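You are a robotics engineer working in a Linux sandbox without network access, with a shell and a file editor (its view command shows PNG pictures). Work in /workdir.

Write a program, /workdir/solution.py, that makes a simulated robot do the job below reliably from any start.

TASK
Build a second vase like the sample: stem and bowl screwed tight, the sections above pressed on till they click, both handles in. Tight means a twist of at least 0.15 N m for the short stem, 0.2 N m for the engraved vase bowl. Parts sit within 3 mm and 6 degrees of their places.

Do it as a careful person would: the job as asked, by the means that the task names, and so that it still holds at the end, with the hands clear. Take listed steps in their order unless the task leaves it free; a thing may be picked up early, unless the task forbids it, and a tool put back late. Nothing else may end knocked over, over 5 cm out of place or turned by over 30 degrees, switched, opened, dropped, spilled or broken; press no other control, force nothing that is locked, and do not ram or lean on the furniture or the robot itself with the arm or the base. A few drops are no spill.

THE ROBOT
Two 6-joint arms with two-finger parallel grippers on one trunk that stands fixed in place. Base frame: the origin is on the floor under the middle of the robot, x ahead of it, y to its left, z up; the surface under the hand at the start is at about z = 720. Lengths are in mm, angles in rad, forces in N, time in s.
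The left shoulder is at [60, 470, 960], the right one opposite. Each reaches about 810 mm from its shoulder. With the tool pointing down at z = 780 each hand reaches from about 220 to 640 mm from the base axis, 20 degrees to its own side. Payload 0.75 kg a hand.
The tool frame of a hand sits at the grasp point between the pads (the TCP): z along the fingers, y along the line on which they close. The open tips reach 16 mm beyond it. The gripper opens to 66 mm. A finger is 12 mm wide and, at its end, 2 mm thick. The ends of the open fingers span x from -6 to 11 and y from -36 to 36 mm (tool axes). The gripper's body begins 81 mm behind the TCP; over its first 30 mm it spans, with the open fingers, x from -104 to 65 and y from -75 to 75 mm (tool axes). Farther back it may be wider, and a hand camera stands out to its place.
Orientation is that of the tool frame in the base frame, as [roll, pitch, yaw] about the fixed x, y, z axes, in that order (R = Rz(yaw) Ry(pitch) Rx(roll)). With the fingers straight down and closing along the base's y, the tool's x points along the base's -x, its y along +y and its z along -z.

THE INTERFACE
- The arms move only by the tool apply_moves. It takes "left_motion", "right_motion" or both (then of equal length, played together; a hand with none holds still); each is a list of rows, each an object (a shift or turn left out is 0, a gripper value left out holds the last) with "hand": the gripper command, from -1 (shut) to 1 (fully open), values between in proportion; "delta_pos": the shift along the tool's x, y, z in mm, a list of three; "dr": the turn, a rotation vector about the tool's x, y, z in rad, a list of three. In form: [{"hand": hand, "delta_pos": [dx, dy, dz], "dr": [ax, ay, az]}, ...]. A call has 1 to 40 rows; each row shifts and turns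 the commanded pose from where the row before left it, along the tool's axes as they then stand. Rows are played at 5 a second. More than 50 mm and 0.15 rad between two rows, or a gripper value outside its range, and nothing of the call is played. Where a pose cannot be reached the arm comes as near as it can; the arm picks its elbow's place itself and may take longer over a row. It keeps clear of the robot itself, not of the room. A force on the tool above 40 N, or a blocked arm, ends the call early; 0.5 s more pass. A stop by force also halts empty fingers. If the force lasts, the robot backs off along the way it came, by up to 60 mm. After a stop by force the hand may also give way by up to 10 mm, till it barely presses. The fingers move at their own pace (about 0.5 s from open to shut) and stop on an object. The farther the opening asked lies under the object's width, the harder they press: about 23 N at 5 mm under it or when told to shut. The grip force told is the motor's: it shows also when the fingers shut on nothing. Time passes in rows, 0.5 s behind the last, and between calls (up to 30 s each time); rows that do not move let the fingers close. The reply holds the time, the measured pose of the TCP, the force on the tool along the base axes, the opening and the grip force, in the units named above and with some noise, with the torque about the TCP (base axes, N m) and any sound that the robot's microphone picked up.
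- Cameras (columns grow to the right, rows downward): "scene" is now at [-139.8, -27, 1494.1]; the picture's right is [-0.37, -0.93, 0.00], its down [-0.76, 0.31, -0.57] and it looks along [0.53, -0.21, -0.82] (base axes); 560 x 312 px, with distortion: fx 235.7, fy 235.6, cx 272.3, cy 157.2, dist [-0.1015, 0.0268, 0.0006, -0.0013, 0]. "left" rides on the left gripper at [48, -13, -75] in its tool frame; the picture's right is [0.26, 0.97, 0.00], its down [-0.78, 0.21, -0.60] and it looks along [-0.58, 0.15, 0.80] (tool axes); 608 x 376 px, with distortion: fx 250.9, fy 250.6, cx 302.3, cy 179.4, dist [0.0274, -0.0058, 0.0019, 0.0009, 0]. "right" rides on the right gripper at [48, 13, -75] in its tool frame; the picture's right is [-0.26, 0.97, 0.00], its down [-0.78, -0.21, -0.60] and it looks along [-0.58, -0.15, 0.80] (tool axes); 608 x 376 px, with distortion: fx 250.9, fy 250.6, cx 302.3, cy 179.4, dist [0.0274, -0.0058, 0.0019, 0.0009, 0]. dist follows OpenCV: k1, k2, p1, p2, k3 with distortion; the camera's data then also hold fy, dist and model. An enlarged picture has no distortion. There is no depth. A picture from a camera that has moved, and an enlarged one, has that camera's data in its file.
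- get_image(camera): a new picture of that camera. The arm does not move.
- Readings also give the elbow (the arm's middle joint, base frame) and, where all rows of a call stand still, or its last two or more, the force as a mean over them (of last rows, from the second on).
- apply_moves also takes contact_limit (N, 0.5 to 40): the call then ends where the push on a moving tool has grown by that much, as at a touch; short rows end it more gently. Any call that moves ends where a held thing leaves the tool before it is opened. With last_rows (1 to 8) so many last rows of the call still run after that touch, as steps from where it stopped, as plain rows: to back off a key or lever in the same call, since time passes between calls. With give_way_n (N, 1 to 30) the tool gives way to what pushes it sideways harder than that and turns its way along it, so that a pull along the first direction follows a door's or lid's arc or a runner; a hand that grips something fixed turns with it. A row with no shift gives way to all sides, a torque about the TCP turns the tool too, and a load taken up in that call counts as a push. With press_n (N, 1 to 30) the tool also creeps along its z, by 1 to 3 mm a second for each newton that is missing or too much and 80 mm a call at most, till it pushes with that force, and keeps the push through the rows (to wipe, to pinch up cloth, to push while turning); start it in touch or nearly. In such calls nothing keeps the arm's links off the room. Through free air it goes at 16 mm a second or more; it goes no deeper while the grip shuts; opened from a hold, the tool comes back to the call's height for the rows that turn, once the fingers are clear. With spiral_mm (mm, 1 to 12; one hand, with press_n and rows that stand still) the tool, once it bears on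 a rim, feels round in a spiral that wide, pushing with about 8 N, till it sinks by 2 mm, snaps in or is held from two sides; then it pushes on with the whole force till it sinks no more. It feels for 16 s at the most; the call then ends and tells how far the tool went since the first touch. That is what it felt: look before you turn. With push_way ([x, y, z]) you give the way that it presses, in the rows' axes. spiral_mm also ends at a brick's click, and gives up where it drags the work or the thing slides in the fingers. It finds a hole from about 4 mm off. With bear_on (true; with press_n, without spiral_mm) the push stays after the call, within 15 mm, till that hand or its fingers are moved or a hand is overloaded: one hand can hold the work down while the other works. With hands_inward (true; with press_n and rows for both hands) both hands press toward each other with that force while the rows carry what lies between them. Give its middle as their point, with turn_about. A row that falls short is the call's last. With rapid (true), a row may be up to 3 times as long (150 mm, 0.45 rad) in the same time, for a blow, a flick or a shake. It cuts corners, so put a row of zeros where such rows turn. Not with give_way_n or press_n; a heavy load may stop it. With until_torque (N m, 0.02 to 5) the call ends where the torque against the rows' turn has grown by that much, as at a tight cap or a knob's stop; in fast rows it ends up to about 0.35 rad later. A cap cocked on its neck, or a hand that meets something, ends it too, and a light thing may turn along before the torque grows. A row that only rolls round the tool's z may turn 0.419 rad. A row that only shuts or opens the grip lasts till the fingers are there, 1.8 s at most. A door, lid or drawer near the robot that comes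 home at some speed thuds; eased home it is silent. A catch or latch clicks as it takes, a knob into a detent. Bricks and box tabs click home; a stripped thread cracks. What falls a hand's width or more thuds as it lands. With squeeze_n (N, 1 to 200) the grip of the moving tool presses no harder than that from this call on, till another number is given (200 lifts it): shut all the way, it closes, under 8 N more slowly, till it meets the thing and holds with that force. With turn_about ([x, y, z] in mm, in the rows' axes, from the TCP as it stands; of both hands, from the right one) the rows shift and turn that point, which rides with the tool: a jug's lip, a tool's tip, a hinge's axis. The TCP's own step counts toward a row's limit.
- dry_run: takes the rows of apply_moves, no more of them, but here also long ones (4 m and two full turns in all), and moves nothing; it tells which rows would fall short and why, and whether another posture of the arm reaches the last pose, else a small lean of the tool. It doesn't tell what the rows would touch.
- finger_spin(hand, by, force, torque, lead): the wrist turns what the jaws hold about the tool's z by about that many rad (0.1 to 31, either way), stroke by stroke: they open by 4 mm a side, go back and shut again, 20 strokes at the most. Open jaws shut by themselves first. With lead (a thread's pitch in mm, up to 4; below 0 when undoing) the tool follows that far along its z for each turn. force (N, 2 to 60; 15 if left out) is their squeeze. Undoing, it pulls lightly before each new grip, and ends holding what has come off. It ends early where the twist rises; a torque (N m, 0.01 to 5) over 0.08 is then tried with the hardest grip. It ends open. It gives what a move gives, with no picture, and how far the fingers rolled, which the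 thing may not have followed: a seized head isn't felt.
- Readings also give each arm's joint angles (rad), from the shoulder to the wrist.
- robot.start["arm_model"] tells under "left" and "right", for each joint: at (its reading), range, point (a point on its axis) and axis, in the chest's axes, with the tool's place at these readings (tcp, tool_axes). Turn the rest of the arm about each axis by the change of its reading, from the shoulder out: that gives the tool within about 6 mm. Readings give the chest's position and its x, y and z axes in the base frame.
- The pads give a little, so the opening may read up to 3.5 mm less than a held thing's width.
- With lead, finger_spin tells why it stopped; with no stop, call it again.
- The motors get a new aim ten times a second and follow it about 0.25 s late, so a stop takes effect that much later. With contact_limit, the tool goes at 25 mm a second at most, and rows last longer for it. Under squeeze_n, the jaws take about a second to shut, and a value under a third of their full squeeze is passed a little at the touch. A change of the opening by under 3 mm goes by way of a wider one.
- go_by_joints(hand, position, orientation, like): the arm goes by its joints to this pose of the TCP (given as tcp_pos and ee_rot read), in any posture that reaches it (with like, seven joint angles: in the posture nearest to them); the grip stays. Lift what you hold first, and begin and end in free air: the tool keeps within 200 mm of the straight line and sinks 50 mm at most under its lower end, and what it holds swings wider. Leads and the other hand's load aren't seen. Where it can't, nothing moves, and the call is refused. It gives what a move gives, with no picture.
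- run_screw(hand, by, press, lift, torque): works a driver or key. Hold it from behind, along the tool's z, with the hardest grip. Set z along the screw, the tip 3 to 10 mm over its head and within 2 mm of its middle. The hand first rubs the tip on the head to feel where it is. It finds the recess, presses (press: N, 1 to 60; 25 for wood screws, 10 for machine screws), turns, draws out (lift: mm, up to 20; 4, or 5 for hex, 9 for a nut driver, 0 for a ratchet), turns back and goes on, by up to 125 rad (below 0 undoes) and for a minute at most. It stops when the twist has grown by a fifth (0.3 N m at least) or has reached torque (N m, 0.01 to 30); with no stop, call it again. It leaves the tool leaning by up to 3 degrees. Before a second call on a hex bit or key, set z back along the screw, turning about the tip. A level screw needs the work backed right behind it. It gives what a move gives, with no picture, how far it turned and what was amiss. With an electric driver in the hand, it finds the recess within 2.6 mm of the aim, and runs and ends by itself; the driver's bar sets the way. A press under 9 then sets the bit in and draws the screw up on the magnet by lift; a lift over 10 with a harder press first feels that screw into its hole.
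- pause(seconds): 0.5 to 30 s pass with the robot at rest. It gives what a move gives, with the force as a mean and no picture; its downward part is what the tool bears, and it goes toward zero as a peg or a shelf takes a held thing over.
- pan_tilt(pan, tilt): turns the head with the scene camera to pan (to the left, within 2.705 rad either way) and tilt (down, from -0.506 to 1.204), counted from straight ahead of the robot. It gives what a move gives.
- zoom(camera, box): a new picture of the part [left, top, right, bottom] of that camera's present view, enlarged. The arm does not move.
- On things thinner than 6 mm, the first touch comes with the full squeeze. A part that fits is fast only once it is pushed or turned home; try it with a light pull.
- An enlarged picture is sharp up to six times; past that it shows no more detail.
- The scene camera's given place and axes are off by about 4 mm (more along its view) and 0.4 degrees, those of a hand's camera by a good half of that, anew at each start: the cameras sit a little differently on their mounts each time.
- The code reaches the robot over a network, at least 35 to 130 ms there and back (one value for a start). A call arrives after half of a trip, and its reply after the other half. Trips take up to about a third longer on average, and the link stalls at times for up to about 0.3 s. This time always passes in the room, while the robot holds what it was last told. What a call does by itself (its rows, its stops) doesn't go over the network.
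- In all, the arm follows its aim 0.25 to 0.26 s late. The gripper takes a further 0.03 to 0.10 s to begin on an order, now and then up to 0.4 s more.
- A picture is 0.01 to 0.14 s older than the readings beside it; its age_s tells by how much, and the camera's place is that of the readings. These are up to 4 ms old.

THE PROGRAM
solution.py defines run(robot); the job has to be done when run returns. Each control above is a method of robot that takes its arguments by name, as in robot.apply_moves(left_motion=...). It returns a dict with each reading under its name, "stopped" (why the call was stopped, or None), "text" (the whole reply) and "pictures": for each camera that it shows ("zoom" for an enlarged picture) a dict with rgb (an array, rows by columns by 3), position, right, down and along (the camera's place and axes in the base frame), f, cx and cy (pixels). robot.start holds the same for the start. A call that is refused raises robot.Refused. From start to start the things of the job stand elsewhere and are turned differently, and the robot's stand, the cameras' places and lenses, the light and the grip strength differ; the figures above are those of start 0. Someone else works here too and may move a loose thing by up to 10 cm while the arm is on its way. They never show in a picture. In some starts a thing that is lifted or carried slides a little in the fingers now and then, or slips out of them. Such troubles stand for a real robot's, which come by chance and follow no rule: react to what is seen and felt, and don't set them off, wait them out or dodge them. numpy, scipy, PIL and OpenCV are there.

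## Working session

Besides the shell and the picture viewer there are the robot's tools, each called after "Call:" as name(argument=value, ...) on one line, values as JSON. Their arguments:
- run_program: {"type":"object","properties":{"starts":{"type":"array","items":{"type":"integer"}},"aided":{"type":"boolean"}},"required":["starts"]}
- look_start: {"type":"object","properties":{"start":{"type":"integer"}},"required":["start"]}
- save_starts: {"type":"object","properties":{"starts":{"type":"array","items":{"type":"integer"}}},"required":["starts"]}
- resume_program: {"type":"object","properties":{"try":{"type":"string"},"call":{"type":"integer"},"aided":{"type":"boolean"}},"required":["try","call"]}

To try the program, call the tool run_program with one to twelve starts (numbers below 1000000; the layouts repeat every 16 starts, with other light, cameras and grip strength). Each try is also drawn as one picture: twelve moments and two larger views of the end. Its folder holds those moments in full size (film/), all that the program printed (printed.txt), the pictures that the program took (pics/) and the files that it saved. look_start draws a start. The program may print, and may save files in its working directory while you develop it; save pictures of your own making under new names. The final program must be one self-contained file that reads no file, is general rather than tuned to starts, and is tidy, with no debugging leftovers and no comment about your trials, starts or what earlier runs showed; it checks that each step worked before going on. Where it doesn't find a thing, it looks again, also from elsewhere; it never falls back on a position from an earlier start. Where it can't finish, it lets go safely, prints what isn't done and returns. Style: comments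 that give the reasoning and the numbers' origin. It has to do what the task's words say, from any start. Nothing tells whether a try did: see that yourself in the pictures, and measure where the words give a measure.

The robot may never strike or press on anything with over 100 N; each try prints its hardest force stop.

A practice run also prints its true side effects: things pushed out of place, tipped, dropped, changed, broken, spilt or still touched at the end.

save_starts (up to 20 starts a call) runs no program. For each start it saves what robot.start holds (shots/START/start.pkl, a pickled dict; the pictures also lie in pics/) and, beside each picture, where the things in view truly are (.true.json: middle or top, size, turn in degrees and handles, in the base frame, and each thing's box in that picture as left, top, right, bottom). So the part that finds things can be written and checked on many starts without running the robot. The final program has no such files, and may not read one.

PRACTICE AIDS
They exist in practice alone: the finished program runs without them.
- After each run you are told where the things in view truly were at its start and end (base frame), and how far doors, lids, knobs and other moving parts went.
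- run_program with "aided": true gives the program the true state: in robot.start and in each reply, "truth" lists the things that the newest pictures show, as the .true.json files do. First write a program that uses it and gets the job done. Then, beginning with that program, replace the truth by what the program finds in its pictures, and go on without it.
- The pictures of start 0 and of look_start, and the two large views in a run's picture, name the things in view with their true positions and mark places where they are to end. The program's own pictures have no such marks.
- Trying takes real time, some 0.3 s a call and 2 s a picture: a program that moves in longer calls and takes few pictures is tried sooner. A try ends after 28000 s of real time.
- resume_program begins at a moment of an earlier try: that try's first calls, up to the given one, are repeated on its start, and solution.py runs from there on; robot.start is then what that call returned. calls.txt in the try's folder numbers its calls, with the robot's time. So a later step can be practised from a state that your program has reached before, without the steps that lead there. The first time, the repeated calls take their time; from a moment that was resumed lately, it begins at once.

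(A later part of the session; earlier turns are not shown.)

```bash
cd /workdir && wc -l src/*.py dev/*.py && cat src/a_geom.py src/b_shapes.py
```

```text
    96 src/a_geom.py
   209 src/b_shapes.py
    97 src/c_parts.py
   382 src/d_vision.py
   515 src/e_arm.py
   297 src/f_cell.py
   238 src/g_plan.py
   499 src/h_job.py
  2022 dev/_all.py
    58 dev/_exp.py
     1 dev/_state.py
    81 dev/base.py
    52 dev/dry.py
     5 dev/ed.py
    78 dev/fitprof.py
    30 dev/kin.py
    30 dev/layouts.py
    35 dev/lib.py
    19 dev/mont.py
    15 dev/off.py
    59 dev/pfit.py
    13 dev/profiles.py
    32 dev/rect.py
    29 dev/replay.py
    17 dev/show.py
     6 dev/surv.py
    22 dev/t19.py
    10 dev/t20.py
    23 dev/t21.py
     9 dev/t22.py
     8 dev/t23.py
    17 dev/t24.py
     8 dev/t25.py
    22 dev/t26.py
     9 dev/truth.py
   166 dev/wrap.py
  5209 total
import collections
import contextlib
import itertools
import math

import cv2
import numpy as np
from scipy.interpolate import CubicSpline
from scipy.linalg import block_diag
from scipy.spatial import ConvexHull
from scipy.spatial.transform import Rotation

TABLE = 720.0
UP = np.array([0.0, 0.0, 1.0])
DOWN = np.diag([-1.0, 1.0, -1.0])       # tool axes with the fingers straight down


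# ---------------------------------------------------------------- geometry

def vec(*values):
    return np.array(values, float)


def norm(v):
    return float(np.linalg.norm(v))


def unit(v):
    return v / np.maximum(np.linalg.norm(v, axis=-1, keepdims=True), 1e-9)


def rot(v):
    return cv2.Rodrigues(np.array(v, float))[0]


def rotvec(R):
    return Rotation.from_matrix(R).as_rotvec()


def wrap(angle, period=2 * math.pi):
    return (angle + period / 2) % period - period / 2


def frame(p=(0, 0, 0), R=np.eye(3)):
    T = np.eye(4)
    T[:3, :3], T[:3, 3] = R, p
    return T


def inverse(T):
    return frame(-T[:3, :3].T @ T[:3, 3], T[:3, :3].T)


def apply(T, P):
    return np.asarray(P, float) @ T[:3, :3].T + T[:3, 3]


def shifted(T, by):
    return frame(by) @ T


def placed(balls, T):
    """Balls (centre, radius) at one pose, or at each of a stack of them."""
    centres = balls[:, :3] @ np.swapaxes(T[..., :3, :3], -1, -2) + T[..., None, :3, 3]
    return np.concatenate([centres, np.broadcast_to(balls[:, 3:], centres.shape[:-1] + (1,))], -1)


def twist(x, centre):
    """The motion that shifts `centre` by x[:3] and turns about it by x[3:]."""
    R = rot(x[3:])
    return frame(centre + x[:3] - R @ centre, R)


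def difference(A, B):
    """Shift and turn (base axes) that take pose B to pose A."""
    return np.concatenate([A[..., :3, 3] - B[..., :3, 3], rotvec(A[..., :3, :3] @ np.swapaxes(B[..., :3, :3], -1, -2))], -1)


def swing(a, b):
    """The shortest turn from direction a to direction b, as a rotation vector."""
    axis = np.cross(unit(a), unit(b))
    return unit(axis) * math.atan2(norm(axis), unit(a) @ unit(b))


def upright(T, about):
    """The pose T, turned about a point so that its z is vertical."""
    return twist(np.r_[0, 0, 0, swing(T[:3, 2], UP)], about) @ T


def heading(v):
    return np.arctan2(v[..., 1], v[..., 0])


def facing(P, towards, lean=0.0, turn=0.0):
    """A tool pose whose fingers lean from straight down toward a heading; its camera is behind them."""
    return frame(P, rot(UP * towards) @ rot([0, -lean, 0]) @ DOWN @ rot([0, 0, turn]))


# ---------------------------------------------------------------- shapes
# A solid gives its contour as seen from a point (points, tangents, outward
# normals, and whether each lies on the outline or on an inner crease), tells
# which points lie inside it, and has corners that span it.

def merged(pieces):
    return tuple(np.concatenate(column) for column in zip(*pieces))


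class Lathe:
    """A turned solid. The profile (radius, height) runs out along the bottom, up and in again."""
    CELL = 0.2

    def __init__(self, profile, faint=None):
        self.profile = np.array(profile, float)
        self.faint = faint      # above this height the profile is only a rough bound
        self.run = np.roll(self.profile, -1, axis=0) - self.profile
        self.normal = unit(self.run[:, ::-1] * [1, -1])
        self.sharp = np.sum(self.normal * np.roll(self.normal, 1, axis=0), axis=1) < 0.8
        low, high = self.profile[:, 1].min(), self.profile[:, 1].max()
        radius = self.profile[:, 0].max()
        self.centre, self.bound = vec(0, 0, (low + high) / 2), math.hypot(radius, (high - low) / 2)
        self.low = low
        self.corners = np.array([(r * math.cos(a), r * math.sin(a), z) for r, z in self.profile for a in np.arange(32) * math.pi / 16])
        self.mask = np.zeros((int((high - low) / self.CELL) + 1, int(radius / self.CELL) + 1), np.uint8)
        cv2.fillPoly(self.mask, [np.int32(((self.profile - [0, low]) / self.CELL - 0.5) * 16)], 1, shift=4)

    def inside(self, P):
        row = np.floor((P[..., 2] - self.low) / self.CELL).astype(int)
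        col = (np.hypot(P[..., 0], P[..., 1]) / self.CELL).astype(int)
        ok = (row >= 0) & (row < self.mask.shape[0]) & (col < self.mask.shape[1])
        return ok & (self.mask[np.where(ok, row, 0), np.where(ok, col, 0)] > 0)

    def contour(self, eye, spacing):
        (r, z), (nr, nz) = self.profile.T, self.normal.T
        far, towards = max(math.hypot(eye[0], eye[1]), 1e-6), heading(eye)
        offset = nz * (eye[2] - z) - nr * r
        # Each profile corner is a circle: it shows where just one of its two
        # faces is turned to the eye, or where both are and it is a sharp crease.
        counts = np.maximum((2 * math.pi * r / spacing).astype(int), 1)
        i = np.repeat(np.arange(len(r)), counts)
        phi = 2 * math.pi * ((np.arange(len(i)) - np.repeat(np.cumsum(counts) - counts, counts) + 0.5) / counts[i])
        front, front_before = (nr[j] * far * np.cos(phi) + offset[j] > 0 for j in (i, i - 1))
        keep = ((front != front_before) | (front & self.sharp[i])) & (r[i] > 1)
        i, phi, outline = i[keep], phi[keep] + towards, (front != front_before)[keep]
        out = np.c_[np.cos(phi), np.sin(phi), np.zeros(len(phi))]
        mean = unit(self.normal[i] + self.normal[i - 1])
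        circles = (out * r[i, None] + UP * z[i, None], np.cross(UP, out), out * mean[:, :1] + UP * mean[:, 1:], outline)
        # Each profile segment is a cone with two straight outline edges.
        length = np.linalg.norm(self.run, axis=1)
        s = np.arange(spacing / 2, length.sum(), spacing)
        i = np.searchsorted(np.cumsum(length), s)
        at = self.profile[i] + self.run[i] * (1 - (np.cumsum(length)[i] - s) / length[i])[:, None]
        keep = (np.abs(offset[i]) < np.abs(nr[i]) * far) & (at[:, 0] > 1)
        i, at = np.tile(i[keep], 2), np.tile(at[keep], (2, 1))
        phi = towards + np.arccos(-offset[i] / (nr[i] * far)) * np.repeat([1, -1], len(i) // 2)
        out = np.c_[np.cos(phi), np.sin(phi), np.zeros(len(phi))]
        lines = (out * at[:, :1] + UP * at[:, 1:], unit(out * self.run[i, :1] + UP * self.run[i, 1:]),
                 out * nr[i, None] + UP * nz[i, None], np.ones(len(i), bool))
        points = merged([circles, lines])
        return points if self.faint is None else tuple(a[points[0][:, 2] < self.faint] for a in points)


class Hull:
    """The convex solid round some corners."""

    def __init__(self, corners, drawn=True, above=-1e3):
        self.corners, self.above = np.array(corners, float), above      # only edges above that z are drawn
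        hull = ConvexHull(self.corners)
        self.planes = np.unique(hull.equations.round(5), axis=0)
        self.edges = [(*self.corners[np.delete(hull.simplices[a], k)], hull.equations[a, :3], hull.equations[b, :3])
                      for a in range(len(hull.simplices)) for k, b in enumerate(hull.neighbors[a])
                      if drawn and a < b and hull.equations[a, :3] @ hull.equations[b, :3] < 0.99]
        self.centre = (self.corners.min(0) + self.corners.max(0)) / 2
        self.bound = np.linalg.norm(self.corners - self.centre, axis=1).max()

    def inside(self, P):
        return (P @ self.planes[:, :3].T + self.planes[:, 3] < 0).all(-1)

    def contour(self, eye, spacing):
        pieces = [(np.zeros((0, 3)),) * 3 + (np.zeros(0, bool),)]
        for a, b, n, m in self.edges:
            facing = int(n @ (eye - a) > 0) + int(m @ (eye - a) > 0)
            if facing:
                count = max(int(norm(b - a) / spacing), 1)
                ones = np.ones((count, 1))
                pieces.append((a + (b - a) * ((np.arange(count) + 0.5) / count)[:, None], ones * unit(b - a),
                               ones * unit(n + m), np.full(count, facing == 1)))
        points = merged(pieces)
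        return tuple(a[points[0][:, 2] > self.above] for a in points)


def box(x, y, z, drawn=True):
    return Hull([(a, b, c) for a in x for b in y for c in z], drawn)


class Tube:
    """A round bar bent through some points of the x-z plane."""

    def __init__(self, points, radius, step=1.0):
        points = np.reshape(points, (-1, 2))
        run = np.r_[0, np.cumsum(np.linalg.norm(np.diff(points, axis=0), axis=1))]
        path = CubicSpline(run, points, bc_type='natural')(np.arange(0, run[-1], step))
        self.path, self.radius, self.step = np.insert(path, 1, 0, axis=1), radius, step
        self.along = unit(np.gradient(self.path, axis=0))
        self.corners = np.vstack([self.path + [0, side * radius, 0] for side in (1, -1)])
        self.centre = (self.path.min(0) + self.path.max(0)) / 2
        self.bound = np.linalg.norm(self.path - self.centre, axis=1).max() + radius

    def inside(self, P):
        result = np.abs(P[..., 1]) < self.radius
        result[result] = np.linalg.norm(P[result][:, None] - self.path[2:-2], axis=-1).min(1, initial=99) < self.radius
        return result

    def contour(self, eye, spacing):
        every = max(int(round(spacing / self.step)), 1)
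        path, along = self.path[1:-1:every], self.along[1:-1:every]
        side = np.cross(along, unit(eye - path))
        keep = np.linalg.norm(side, axis=1) > 0.4
        path, along, side = path[keep], along[keep], unit(side[keep])
        return merged([(path + sign * self.radius * side, along, sign * side, np.ones(len(path), bool))
                       for sign in (1, -1)])


class Wire:
    """A closed level line through points that lie close together: an outer rim, or a crease on a top face."""

    def __init__(self, points, along, rim):
        self.corners, self.along, self.rim = points, unit(along), rim
        self.step = norm(points[1] - points[0])
        self.centre, self.bound = points.mean(0), 0.0

    def contour(self, eye, spacing):
        every = max(int(round(spacing / self.step)), 1)
        along = self.along[::every]
        out = unit(np.cross(along, UP)) if self.rim else np.broadcast_to(UP, along.shape)
        return self.corners[::every], along, out, np.full(len(along), self.rim)


def square(x, half, z):
    corners = vec(x, 0, z) + half * vec((1, 1, 0), (-1, 1, 0), (-1, -1, 0), (1, -1, 0), (1, 1, 0))
    points = np.concatenate([np.linspace(a, b, 25)[2:-2] for a, b in zip(corners, corners[1:])])
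    return Wire(points, np.repeat(np.diff(corners, axis=0), 21, axis=0), False)


class Shape:
    """Solids of one colour. Its frame has z up from the middle of its bottom face.

    pillars: upright cylinders (x, y, radius, top) that cover it, for keeping clear.
    seat: the height of the face on which the next section comes to rest.
    fold: how many turns about its axis look alike (0: all).
    """

    def __init__(self, colour, solids, pillars=(), seat=0.0, fold=1):
        self.colour, self.solids, self.seat, self.fold = colour, solids, seat, fold
        self.pillars = np.reshape(np.array(pillars, float), (-1, 4))
        self.radius = (np.hypot(*self.pillars[:, :2].T) + self.pillars[:, 2]).max(initial=0)
        self.height = self.pillars[:, 3].max(initial=0)
        self.middle = np.mean([solid.centre for solid in solids], axis=0)
        self.bound = max(norm(solid.centre - self.middle) + solid.bound for solid in solids)
        counts = (self.pillars[:, 3] / self.pillars[:, 2] / 2).astype(int) + 1      # of balls (centre, radius) to a pillar
        self.balls = np.array([(x, y, top * (k + 0.5) / count, math.hypot(radius, top / count / 2))
                               for (x, y, radius, top), count in zip(self.pillars, counts) for k in range(count)])


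class Body:
    """A shape at a pose. Bodies with the same mover are fitted as one rigid piece; undrawn ones only hide others."""

    def __init__(self, shape, pose, mover=None, drawn=True):
        self.shape, self.pose, self.mover, self.drawn = shape, pose, mover, drawn


class Thing:
    """Shapes that move as one: a list of (shape, its pose in the thing's frame), and the thing's pose."""

    def __init__(self, pieces, pose):
        self.pieces, self.pose = list(pieces), pose

    @property
    def shape(self):
        return self.pieces[0][0]

    @property
    def place(self):
        return self.pose[:3, 3]

    @property
    def middle(self):
        return apply(self.pose @ self.pieces[0][1], [0, 0, self.shape.height / 2])

    @property
    def fallen(self):
        return self.pose[2, 2] < 0.9

    def stand(self, level):
        """Notes that it has been let go of, and stands upright at that level."""
        self.pose = frame([*self.place[:2], level], upright(self.pose, self.place)[:3, :3])

    def bodies(self, mover=None, drawn=True):
        return [Body(shape, self.pose @ place, mover, drawn) for shape, place in self.pieces]

    def posts(self):
        """Upright cylinders (x, y, radius, z of the top) that cover it."""
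        if self.fallen:
            return [(x, y, radius, z + radius) for x, y, z, radius in placed(self.shape.balls, self.pose)]
        return [(*apply(body.pose, [x, y, 0])[:2], radius, body.pose[2, 3] + top)
                for body in self.bodies() for x, y, radius, top in body.shape.pillars]
```

```bash
cd /workdir && cat src/c_parts.py src/d_vision.py
```

```text
# ---------------------------------------------------------------- the kit
# Profiles (radius, height in mm) were fitted to enlarged pictures of each part, to about 0.15 mm.
# The seat heights add up to the sample's 288 mm.

def turned(colour, seat, *profile, more=(), pillars=(), fold=0, faint=None):
    profile = np.reshape(profile, (-1, 2))
    return Shape(colour, [Lathe(profile, faint), *more], [(0, 0, *profile.max(0)), *pillars], seat, fold)


def fluted_rim():
    angle = np.linspace(0, 2 * math.pi, 240, endpoint=False)
    radius = 26.6 + 2.2 * np.cos(8 * angle)
    points = np.c_[radius * np.cos(angle), radius * np.sin(angle), np.full(240, 44.4)]
    return Wire(points, np.roll(points, -1, axis=0) - np.roll(points, 1, axis=0), True)


LUG = vec(31, 0, 28)        # the mouth of a handle's socket on the shoulder
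LUGS = [solid for x in (LUG[0], -LUG[0]) for solid in (box((x - 7, x + 7), (-6.6, 6.6), (12, 28)), square(x, 3.45, 28))]

SHAPES = {
    'foot': turned('brass', 22.0, 0, 0, 32.9, 0, 33.1, 4, 26.7, 8.4, 20.3, 13, 16.6, 16.2, 14.3, 18.6, 13, 22.05,
                   3.67, 22.05, 3.67, 42.3, 3.1, 43.1, 0, 43.1),
    'bead': turned('black', 10.0, 4.44, 0, 15.3, 0, 17.7, 1.55, 18.5, 5, 17.7, 8.45, 15.3, 10, 4.44, 10),
    'stem': turned('brass', 30.0, 4.9, 0, 11.9, 0, 11.9, 3, 9.4, 6, 10.15, 7.35, 13.55, 11.15, 14.3, 14.9, 13.5, 18.9,
                   10.15, 22.6, 9.4, 24, 11.9, 26.9, 11.9, 29.95, 4.74, 29.95, 4.74, 38.6, 3.9, 39.9, 0, 39.9, 0, 12, 4, 12),
    'bowl': turned('brass', 50.0, 5.3, 0, 12.95, 0, 12.85, 6.1, 14.1, 9.85, 17.3, 15.4, 21.4, 21.3, 25.1, 28.7, 27.85, 37.1,
                   28.9, 42.3, 28.9, 50.1, 26.45, 50.1, 26.45, 55, 25.3, 56.1, 24.6, 56.1, 24.45, 50.7, 25, 45, 22.5, 29,
                   14.3, 20, 13, 14, 0, 14, 0, 10, 5, 10),
    'band': turned('copper', 16.0, 27.25, 0, 29.25, 0, 29.95, 1.6, 29.8, 3.8, 29.8, 12.3, 29.95, 14.2, 29.3, 16.05,
                   25.55, 16.05, 25.55, 21, 24.35, 22.05, 23.7, 22.05, 23.7, 15.1, 27.25, 12),
    'shoulder': turned('brass', 43.0, 26.5, 0, 29.15, 0, 29.15, 9, 28.6, 13.35, 25.45, 22.1, 20.7, 30.2, 15.75, 37.4, 14.05, 41.6,
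                       13.6, 43.2, 10.55, 43.2, 10.55, 49, 9.6, 50.2, 8.75, 50.2, 8.7, 42.4, 12.8, 35.8, 23, 22, 26.5, 8,
                       more=LUGS, pillars=[(x, 0, 9.6, 28) for x in (LUG[0], -LUG[0])], fold=2),
    'collar': turned('copper', 14.0, 11.3, 0, 13.9, 0, 15.6, 2.1, 15.95, 3.5, 16, 10.3, 15.35, 11.7, 13.05, 14.05,
                     9.5, 14.05, 9.5, 20, 8.55, 21.05, 7.7, 21.05, 7.7, 13.2, 11.3, 11.9),
    'neck': turned('black', 36.0, 10.3, 0, 12.9, 0, 12.35, 11.7, 11.45, 18, 10.9, 25.9, 10.9, 35.9, 8.2, 35.9, 8.2, 41.5,
                   7.1, 42.85, 6.35, 42.85, 6.35, 34.8, 7.7, 31.6, 10.3, 7),
    'knop': turned('brass', 22.0, 8.95, 0, 11.35, 0, 13.95, 3.35, 15.6, 8.9, 15.75, 12.2, 14.95, 16.1, 13.45, 19.5, 10.55, 22,
                   7.1, 22, 7.1, 27.6, 6.15, 28.9, 5.3, 28.9, 5.3, 21, 11, 16, 8.95, 7),
    'mouth': turned('brass', 45.0, 7.4, 0, 10.25, 0, 10.25, 11.1, 11.35, 19.1, 13.3, 26.9, 15.7, 32.55, 19.5, 38.5, 23, 44,
                    22, 44, 14.5, 33, 8.5, 18.2, 7.3, 7.1, more=[fluted_rim()], pillars=[(0, 0, 28.8, 45)], fold=8, faint=34),
}
ORDER = list(SHAPES)
SEATS = dict(zip(ORDER, np.cumsum([0] + [shape.seat for shape in SHAPES.values()])))    # each section's bottom on the vase

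# A handle's frame is at the bottom of its square peg, with x toward its bow.
PEG = 12.0
HANDLE = Shape('brass', [Tube([0, 18.8, 2, 26, 9.1, 33.5, 16.5, 41.3, 18.4, 50.9, 18.8, 63.1, 12.5, 72.9, 5.2, 77.8, -3.4, 75.9,
                               -6.1, 69.2, -3.7, 63.9, 1.4, 62.1], 3.95),
                         box((-5.05, 5.05), (-5.05, 5.05), (PEG, 18.7)), box((-3, 3), (-3, 3), (0, PEG))],
               [(-2, 0, 9, 82), (7, 0, 9, 82), (15, 0, 9, 78)])
SOCKETS = [frame(R=rot(UP * turn)) @ frame(LUG - UP * PEG) for turn in (0, math.pi)]     # in the shoulder's frame
BLOCK = Shape('wood', [box((-50, 50), (-25, 25), (0, 24))], [(x, y, 18, 24) for x in (-37, -12, 12, 37) for y in (-12, 12)],
              fold=2)
# Of the sample's sign only the sloping label is modelled.
SIGN = Shape('white', [Hull([(x, y, z + dz) for x, z in ((-15, 4), (12, 24)) for y in (-35, 35) for dz in (0, 0.3)])],
             [(0, y, 23, 27) for y in (-24, 0, 24)])
# The robot's own base plate, as far as it hides and overhangs the table (from dry runs and pictures).
PLATE_EDGE, PLATE_TOP = 186.0, 835.0
PLATE = Shape('grey', [box((-200, PLATE_EDGE), (-600, 600), (600, PLATE_TOP), drawn=False)])

# What is to be found on the table, as lists of pieces.
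KIT = {'sample': [(SHAPES[name], frame(UP * SEATS[name])) for name in ORDER]
       + [(HANDLE, frame(UP * SEATS['shoulder']) @ socket) for socket in SOCKETS],
       'block': [(BLOCK, np.eye(4))] + [(HANDLE, frame([x, 0, 24 - PEG], rot(-UP * math.pi / 2))) for x in (-28, 28)],
       'sign': [(SIGN, np.eye(4))],
       **{name: [(shape, np.eye(4))] for name, shape in SHAPES.items()}}
PARTS = {**SHAPES, 'handle': HANDLE, 'block': BLOCK}


def resting(shape, tilt, roll):
    """The pose of a shape that is rolled about its axis, tilted (degrees) and laid on the origin."""
    R = rot([math.radians(tilt), 0, 0]) @ rot(UP * math.radians(roll))
    bottom = min((solid.corners @ R[2]).min() for solid in shape.solids)
    return frame([*(-R[:2, 2] * shape.height / 2), -bottom], R)


# How a part can come to lie after a fall: the tilts that put its centre of mass over a broad face of its hull.
RESTS = {PARTS[name]: [resting(PARTS[name], tilt, roll) for tilt in tilts for roll in (rolls if tilt % 180 else [0])]
         for name, tilts, rolls in (('stem', (0, 81, 99), [0]), ('bowl', (0, 67, 136, 180), [0]), ('band', (0, 90, 180), [0]),
                                    ('shoulder', (0, 119), [0, -25, 25]), ('collar', (0, 90, 125, 180), [0]),
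                                    ('neck', (0, 93), [0]), ('knop', (0, 75, 100, 128), [0]),
                                    ('mouth', (0, 68, 180), [0, 22.5]), ('handle', (90,), [0, 180]))}


def fingers(gap):
    """Both fingers in the tool frame, as fitted to pictures: a wedge at the tip, and a rough bound behind it."""
    tip = [(x, y, 16) for x in (-1.2, 8.7) for y in (-0.1, 1.5)]
    middle = [(x, y, -30) for x in (-18.2, 17.7) for y in (4.65, 22.2)]
    root = [(x, y, z) for x, z in ((-22, -62), (30, -55), (28, -40)) for y in (6, 28)]
    solids = []
    for side in (1, -1):
        place = lambda corners: (np.array(corners) + [0, gap / 2, 0]) * [1, side, 1]
        solids += [Hull(place(tip + middle), above=-22), Hull(place(middle + root), drawn=False)]
    return Shape('black', solids)


# ---------------------------------------------------------------- pictures

def likeness(rgb, colour, grey):
    """How much white-balanced colours look like a material, from 0 to 1. `grey` is the table's brightness."""
    r, g, b = rgb[..., 0], rgb[..., 1], rgb[..., 2]
    light = (r + g + b) / 3
    yellow, red = (g - b) / (light + 12), (r - g) / (light + 12)
    if colour == 'brass':
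        return np.clip((yellow - 0.06) / 0.14, 0, 1) * np.clip((0.42 - red) / 0.2, 0, 1)
    if colour == 'copper':
        return np.clip((red - 0.15) / 0.2, 0, 1)
    if colour == 'wood':
        return np.clip((red - 0.06) / 0.1, 0, 1) * np.clip((0.6 - red) / 0.15, 0, 1)
    level = (light / grey - 1.05) / 0.2 if colour == 'white' else (0.62 - light / grey) / 0.3
    return np.clip(level, 0, 1) * np.clip((0.25 - np.maximum(yellow, red)) / 0.12, 0, 1)


class View:
    """A picture and its camera. The pose has x to the right, y down and z along the view."""

    def __init__(self, picture, pose=None, table=(128, 128, 128)):
        axes = np.transpose([picture['right'], picture['down'], picture['along']])
        self.pose = frame(picture['position'], Rotation.from_matrix(axes).as_matrix()) if pose is None else pose
        self.focal = vec(picture['f'], picture.get('fy', picture['f']))
        self.middle = vec(picture['cx'], picture['cy'])
        self.dist = picture.get('dist')
        self.grey = float(np.mean(table))       # the grey table, as this camera shows it, sets the white balance
        self.rgb = np.float32(picture['rgb']) * np.float32(self.grey / np.array(table))
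        self.size = vec(*self.rgb.shape[1::-1])
        self.fingers = []                       # of the camera's own hand, as bodies in the camera's frame
        self.cache = {}

    @property
    def screens(self):
        """The parts of the robot that hide things in this picture."""
        return [Body(PLATE, np.eye(4))] + [Body(body.shape, self.pose @ body.pose) for body in self.fingers]

    @property
    def eye(self):
        return self.pose[:3, 3]

    def depth(self, P):
        return (np.asarray(P) - self.eye) @ self.pose[:3, 2]

    def project(self, P):
        local = (np.asarray(P) - self.eye) @ self.pose[:3, :3]
        xy = local[..., :2] / np.maximum(local[..., 2:], 1.0)
        if self.dist is not None:
            k1, k2, p1, p2, k3 = self.dist
            x, y = xy[..., 0], xy[..., 1]
            r2 = np.minimum(x * x + y * y, 2.5)
            gain = 1 + r2 * (k1 + r2 * (k2 + r2 * k3))
            xy = np.stack([x * gain + 2 * p1 * x * y + p2 * (r2 + 2 * x * x),
                           y * gain + p1 * (r2 + 2 * y * y) + 2 * p2 * x * y], -1)
        return xy * self.focal + self.middle

    def ground(self, uv, z):
        """The point at height z that a pixel shows."""
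        xy = (uv - self.middle) / self.focal
        if self.dist is not None:
            xy = cv2.undistortPoints(xy.reshape(1, 1, 2), np.eye(3), np.array(self.dist, float)).ravel()
        ray = self.pose[:3, :3] @ vec(*xy, 1)
        return self.eye + ray * (z - self.eye[2]) / min(ray[2], -0.05)

    def shows(self, P, border=0.0):
        uv = self.project(P)
        return (self.depth(P) > 15) & (uv > border).all(-1) & (uv < self.size - 1 - border).all(-1)

    def scale(self, P):
        """Pixels per millimetre at P."""
        return self.focal[0] / max(float(self.depth(P)), 20.0)

    def blurred(self, sigma):
        sigma = round(1.25 ** round(math.log(sigma, 1.25)), 2)
        if sigma not in self.cache:
            self.cache[sigma] = cv2.GaussianBlur(self.rgb, (0, 0), sigma)
        return self.cache[sigma]

    def like(self, colour, shrink=1):
        if (colour, shrink) not in self.cache:
            small = cv2.resize(self.rgb, None, fx=1 / shrink, fy=1 / shrink, interpolation=cv2.INTER_AREA)
            self.cache[colour, shrink] = cv2.GaussianBlur(likeness(small, colour, self.grey), (0, 0), 0.8)
        return self.cache[colour, shrink]


def sample(image, uv):
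    uv = np.float32(uv)
    return cv2.remap(image, uv[..., 0], uv[..., 1], cv2.INTER_LINEAR, borderMode=cv2.BORDER_REPLICATE)


def spread(shift, turn):
    """The covariance of independent shifts (mm) and turns (rad)."""
    return np.diag(np.maximum(np.r_[np.broadcast_to(shift, 3), np.broadcast_to(turn, 3)], 1e-5) ** 2.0)


class Mover:
    """Six unknowns of a fit: a shift of `centre` and a turn about it, with their spreads beforehand."""

    def __init__(self, centre, shift, turn):
        self.centre, self.cov = np.array(centre, float), spread(shift, turn)
        self.weight, self.x, self.motion = np.linalg.inv(self.cov), np.zeros(6), np.eye(4)

    def advance(self, step):
        self.x = np.r_[self.x[:3] + step[:3], rotvec(rot(step[3:]) @ rot(self.x[3:]))]
        self.motion = twist(self.x, self.centre)


def moved(pose, mover):
    return pose if mover is None else mover.motion @ pose


def hidden(P, eye, bodies):
    """Which of the points P some body hides from the eye."""
    result = np.zeros(len(P), bool)
    if len(P) == 0 or len(bodies) == 0:
        return result
    poses = np.array([moved(body.pose, body.mover) for body in bodies])
    centres = np.einsum('nij,nj->ni', poses[:, :3, :3], [body.shape.middle for body in bodies]) + poses[:, :3, 3] - eye
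    rays = unit(P - eye)
    reach = np.array([body.shape.bound for body in bodies])
    crossed = (np.sum(centres ** 2, axis=1) - (rays @ centres.T) ** 2 < reach ** 2).any(0)
    for k in np.flatnonzero(crossed):
        back = inverse(poses[k])
        start, end = apply(back, P), apply(back, eye)
        ray, length = unit(end - start), np.linalg.norm(end - start, axis=1)
        for solid in bodies[k].shape.solids:
            along = np.sum((solid.centre - start) * ray, axis=1)
            half = solid.bound ** 2 - np.sum((solid.centre - start) ** 2, axis=1) + along ** 2
            near, far = np.maximum(along - np.sqrt(np.abs(half)), 0.3), np.minimum(along + np.sqrt(np.abs(half)), length)
            i = np.flatnonzero((half > 0) & (far > near) & ~result)
            if len(i):
                t = near[i, None] + (far - near)[i, None] * np.linspace(0, 1, 40) ** 1.3
                result[i] = solid.inside(start[i, None] + ray[i, None] * t[..., None]).any(1)
    return result


class Outline:
    """The visible contour points of a body in a view, with their normals in the picture."""

    def __init__(self, view, body, scene, pixels=6.0, screened=True):
        pose, scene = moved(body.pose, body.mover), scene + view.screens * screened
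        self.scale = view.scale(pose[:3, 3])
        self.spacing = max(pixels / self.scale, 1.0)
        eye = apply(inverse(pose), view.eye)
        P, along, out, rim = merged([s.contour(eye, self.spacing) for s in body.shape.solids])
        P, along, out = apply(pose, P), along @ pose[:3, :3].T, out @ pose[:3, :3].T
        keep = view.shows(P, 3) & (np.linalg.norm(np.cross(along, unit(view.eye - P)), axis=1) > 0.2)
        keep[keep] = ~hidden(P[keep] + 0.45 * out[keep], view.eye, scene)
        self.P, along, out, self.rim = P[keep], along[keep], out[keep], rim[keep]
        self.uv = view.project(self.P)
        self.tangent = unit(view.project(self.P + 0.1 * along) - self.uv)
        normal = self.tangent[:, ::-1] * [1, -1]
        flip = np.sum(normal * (view.project(self.P + 0.1 * out) - self.uv), axis=1) < 0
        self.normal = np.where(flip[:, None], -normal, normal)
        # Where the outline runs across something of the same colour, the colour tells nothing.
        free = np.flatnonzero(self.rim)
        beyond = self.P[free] + out[free] + 150 * unit(self.P[free] + out[free] - view.eye)
        self.rim[free] = ~hidden(beyond, view.eye, [b for b in scene if b.shape.colour == body.shape.colour])
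        self.colour = body.shape.colour

    def edges(self, view, reach):
        """For each point the offsets (pixels along the normal) and weights of the best edges within reach."""
        step = max(reach / 14, 0.5)
        wide = max(step, 0.8)
        lag = int(round(wide / step))
        offsets = np.arange(-17 - lag, 18 + lag) * step
        line = self.uv[:, None] + self.normal[:, None] * offsets[:, None]
        rgb = np.mean([sample(view.blurred(0.7 * wide), line + self.tangent[:, None] * t) for t in (-2, 0, 2)], axis=0)
        change = rgb[:, 2 * lag:] - rgb[:, :-2 * lag]
        light = change.mean(-1)
        strength = np.sqrt(light ** 2 + 2 * np.sum((change - light[..., None]) ** 2, -1))
        offsets, rgb = offsets[lag:-lag], rgb[:, lag:-lag]
        a, b, c = strength[:, 2:-4], strength[:, 3:-3], strength[:, 4:-2]
        place = offsets[3:-3] + step * np.clip(0.5 * (a - c) / np.minimum(a - 2 * b + c, -1e-6), -0.5, 0.5)
        contrast = (b / (rgb[:, 3:-3].mean(-1) + 25)) ** 2
        weight = np.where((b >= a) & (b > c), contrast / (contrast + 0.08 ** 2), 0)
        like = likeness(rgb, self.colour, view.grey)
        inner, outer = like[:, :-6], like[:, 6:]
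        weight *= np.where(self.rim[:, None], 0.15 + 0.25 * inner + 0.6 * np.clip(inner - outer, 0, 1), 0.4)
        best = np.argsort(-weight, axis=1)[:, :5]
        return np.take_along_axis(place, best, 1), np.take_along_axis(weight, best, 1)

    def slopes(self, view, mover):
        """How far each point moves along its normal, in pixels, per unknown of the mover."""
        gradient = np.stack([np.sum((view.project(self.P + d) - self.uv) * self.normal, 1) for d in 0.1 * np.eye(3)], 1) / 0.1
        return np.c_[gradient, np.cross(self.P - mover.centre - mover.x[:3], gradient)]


def fit(views, bodies, reaches):
    """Moves the movers of bodies and cameras till the bodies' contours lie on the pictures' edges.

    views: (view, mover or None). reaches: how far (mm) edges are sought in each round.
    Returns for each body its number of contour points, and how many of them found an edge.
    """
    movers = list(dict.fromkeys(m for m in [b.mover for b in bodies] + [m for _, m in views] if m is not None))
    slot = {m: slice(6 * i, 6 * i + 6) for i, m in enumerate(movers)}
    prior = block_diag(*[m.weight for m in movers])
    poses, counts = [view.pose for view, _ in views], np.zeros((len(bodies), 2))
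    for reach in reaches:
        terms = []
        for view, camera in views:
            for k, body in enumerate(bodies):
                outline = Outline(view, body, bodies) if body.drawn else None
                if outline is None or len(outline.P) == 0:
                    continue
                pixels = max(reach * outline.scale, 2.5)
                J = np.zeros((len(outline.P), len(prior)))
                for mover, sign in ((body.mover, 1), (camera, -1)):
                    if mover is not None:
                        J[:, slot[mover]] += sign * outline.slopes(view, mover)
                ones = np.ones(len(J))
                # The shapes are good to about 0.12 mm; points closer than 3 mm err together.
                terms.append((J, *outline.edges(view, pixels), ones * pixels,
                              ones * math.hypot(0.35, 0.12 * outline.scale), ones * min(outline.spacing / 3, 1), ones * k))
        if not terms:
            return 0 * counts
        J, place, weight, pixels, noise, share, owner = merged(terms)
        before, step = np.concatenate([m.x for m in movers]), np.zeros(len(prior))
        for narrowing in (0.6, 0.45, 0.35, 0.25, 0.2, 0.15, 0.15):
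            sigma = np.maximum(pixels * narrowing, 1.3 * noise)
            pull = weight * np.exp(-0.5 * ((place - (J @ step)[:, None]) / sigma[:, None]) ** 2)
            total = pull.sum(1)
            trust = share * total / (total + 0.1) / np.maximum(0.5 * sigma, noise) ** 2
            aim = (pull * place).sum(1) / np.maximum(total, 1e-9)
            normal = J.T @ (J * trust[:, None]) + prior
            step = np.linalg.solve(normal, J.T @ (trust * aim) - prior @ before)
        cov = np.linalg.inv(normal)
        for m in movers:
            m.advance(step[slot[m]])
            m.cov = cov[slot[m], slot[m]]
        for (view, camera), pose in zip(views, poses):
            view.pose = moved(pose, camera)
        found = (weight * (np.abs(place - (J @ step)[:, None]) < 2 * noise[:, None] + 0.3)).max(1) > 0.12
        counts = np.c_[np.bincount(owner.astype(int), minlength=len(bodies)), np.bincount(owner.astype(int), found, len(bodies))]
    return counts


def share(counts):
    """The part of some bodies' contour points that found an edge; 0 if hardly any are in view."""
    points, found = np.reshape(counts, (-1, 2)).sum(0)
    return found / max(points, 25)


def best_shift(view, bodies, scene, reach):
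    """The shift in the picture, up to `reach` pixels, that best puts the bodies' colours inside their outlines.

    Returns the shift and a score, which is near 1 where the colour ends all along the outline.
    """
    shrink = int(max(reach / 20, view.scale(bodies[0].pose[:3, 3]) / 1.5)) + 1
    steps = np.arange(-int(reach / shrink), int(reach / shrink) + 1)
    shifts = np.stack(np.meshgrid(steps, steps), -1).reshape(-1, 2)
    score, count = np.zeros(len(shifts)), 0
    for body in bodies:
        outline = Outline(view, body, scene, 3 * shrink)
        uv, normal = (outline.uv[outline.rim] + 0.5) / shrink - 0.5, outline.normal[outline.rim]
        if len(uv):
            inner, outer = (sample(view.like(outline.colour, shrink), shifts[:, None] + uv + side * normal) for side in (-1.6, 1.6))
            score += np.sum(np.maximum(inner - outer, -0.2) + 0.15 * inner, axis=1)
            count += len(uv)
    score = score / max(count, 12) - 0.05 * np.sum(shifts ** 2, axis=1) * (shrink / max(reach, 1)) ** 2
    return shifts[score.argmax()] * shrink, score.max()


def drift(view, bodies, scene, P, reach):
    """How far (mm, up to `reach`, across the view) some bodies near P show from where they are thought to be."""
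    shift, score = best_shift(view, bodies, scene, reach * view.scale(P))
    return view.pose[:3, :2] @ shift / view.scale(P) * (score > 0.2)


def track(view, bodies, P, reach):
    """Fits some bodies, as one piece that is up to `reach` mm off the point P, to a view. Returns the match and their motion."""
    mover = Mover(P, reach / 2, 0.08)
    mover.advance(np.r_[drift(view, bodies, bodies, P, reach), 0, 0, 0])
    counts = fit([(view, None)], [Body(body.shape, body.pose, mover) for body in bodies], (max(reach / 3, 4), 3, 2, 1.4, 1))
    return share(counts), mover.motion


# ---------------------------------------------------------------- finding things on the table

def slide_onto(view, thing, others, reach):
    """Slides a thing over the table, by up to `reach` mm, to where the view shows its colours. Returns the score."""
    bodies, P = thing.bodies(), thing.middle
    shift, score = best_shift(view, bodies, bodies + others, reach * view.scale(P))
    thing.pose = shifted(thing.pose, view.ground(view.project(P) + shift, P[2]) - P)
    return score


def exposure(view, thing, others):
    """The length of a thing's contour that a view shows, and what part that is of the length with nothing in the way."""
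    bodies = thing.bodies()
    P = np.concatenate([Outline(view, body, bodies, max(4 * view.scale(thing.middle), 1), False).P for body in bodies])
    count = np.sum(~hidden(P, view.eye, others + view.screens))
    return 4 * count, count / max(len(P), 1)


def best_view(views, thing, others):
    return max(views, key=lambda view: view.scale(thing.middle) * exposure(view, thing, others)[0] ** 3)


def pin_down(view, thing, others):
    """Fits a thing that stands on the table to a view. Returns how well it matches there, from 0 to about 1."""
    tilt = 0.1 if thing.fallen else 0.004
    mover = Mover(thing.middle, (4, 4, 1), (tilt, tilt, 0.15))
    counts = fit([(view, None)], thing.bodies(mover) + others, (4, 2.5, 1.5, 1))
    thing.pose = mover.motion @ thing.pose
    bodies = thing.bodies()
    return share(counts) * best_shift(view, bodies, bodies + others, 0)[1] * min(exposure(view, thing, others)[1] / 0.7, 1)


def enough(thing):
    """Right parts match by 0.5 to 0.9 and wrong ones by less; in a stack fewer edges show."""
    return 0.48 if len(thing.pieces) == 1 else 0.3


def spots(view, colour):
    """The pixels round which a view shows most of a colour."""
    mass = cv2.GaussianBlur(view.like(colour, 2), (0, 0), 3)
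    peaks = (mass == cv2.dilate(mass, np.ones((13, 13)))) & (mass > 0.25)
    return cv2.connectedComponentsWithStats(np.uint8(peaks))[3][1:] * 2 + 0.5


def turns(fold, radius):
    """Turns about the vertical that move a point at that radius by 16 mm at most: a fit finds the rest."""
    count = int(2 * math.pi / fold * radius / 16) + 1 if fold else 1
    return [rot(UP * 2 * math.pi / max(fold, 1) * k / count) for k in range(count)]


def candidates(views, pieces, others, allowed, tumbled):
    """Poses in which the views may show a thing, as (match, thing), each fitted in the view that shows it best."""
    trunk = [piece for piece in pieces if piece[0] is not HANDLE] or pieces
    handles = pieces[len(trunk):]
    # One piece's colour leads the search: copper if there is any, since little else has it.
    shape, place = next((piece for piece in trunk if piece[0].colour == 'copper'), trunk[0])
    rests = RESTS[shape] if tumbled and len(pieces) == 1 and shape in RESTS else [np.eye(4)]
    starts = [frame(R=R) @ rest for rest in rests
              for R in (turns(shape.fold, shape.radius) if abs(rest[2, 2]) > 0.99 else turns(1, 45))]
    level = TABLE + np.mean([apply(rest @ place, UP * shape.height / 2)[2] for rest in rests])
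    seen = [(view, view.ground(uv, level), norm(uv / view.size - 0.5)) for view in views for uv in spots(view, shape.colour)]
    rough, tried, chosen = [], [], []
    for view, P, _ in sorted(seen, key=lambda spot: spot[2]):
        if allowed(P) and all(norm(P - Q) > 0.5 * shape.radius for Q in tried) \
                and not hidden(P[None] + UP * shape.height / 2, view.eye, others + view.screens)[0]:
            tried.append(P)
            for start in starts:
                thing = Thing(trunk, shifted(start, [*P[:2], TABLE]))
                rough.append((slide_onto(view, thing, others, max(shape.radius, shape.height / 2) + 8), thing))
    for score, thing in sorted(rough, key=lambda pair: -pair[0]):
        if score > 0.25 and len(chosen) < 4 * len(rests) and all(
                norm(thing.place - other.place) > 8 or norm(thing.pose[:3, 2] - other.pose[:3, 2]) > 0.4 for other in chosen):
            chosen.append(Thing(pieces, thing.pose))
    for thing in chosen:
        view = best_view(views, thing, others)
        if handles:     # they settle the turn that the rest leaves open
            options = [Thing(handles, thing.pose @ frame(R=R)) for R in (turns(1, 4) if shape.fold else turns(1, 70))]
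            thing.pose = max(options, key=lambda o: best_shift(view, o.bodies(), others, 6 * view.scale(o.middle))[1]).pose
        yield pin_down(view, thing, others), thing


def overlap(a, b):
    """Whether two things would stand in each other."""
    first, second = (np.array(thing.posts()) for thing in (a, b))
    apart = np.linalg.norm(first[:, None, :2] - second[:, :2], axis=-1)
    return (apart < 0.7 * (first[:, None, 2] + second[:, 2])).any()


def search(views, wanted, known, allowed, tumbled):
    """Finds the wanted things (name: pieces) in the views, beside the known ones. The best matches are given out first.

    allowed: tells the places to search. tumbled: whether parts may have fallen over.
    """
    found = {}
    # The big things come first, so that their brass is not taken for loose parts.
    for names in [[name] for name in wanted if len(wanted[name]) > 1] + [[name for name in wanted if len(wanted[name]) == 1]]:
        others = [body for thing in [*known, *found.values()] for body in thing.bodies(drawn=False)]
        matches = [(*match, name) for name in names for match in candidates(views, wanted[name], others, allowed, tumbled)]
        for match, thing, name in sorted(matches, key=lambda entry: -entry[0]):
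            if match > enough(thing) and name not in found \
                    and not any(overlap(thing, other) for other in [*known, *found.values()]):
                found[name] = thing
    return found
```

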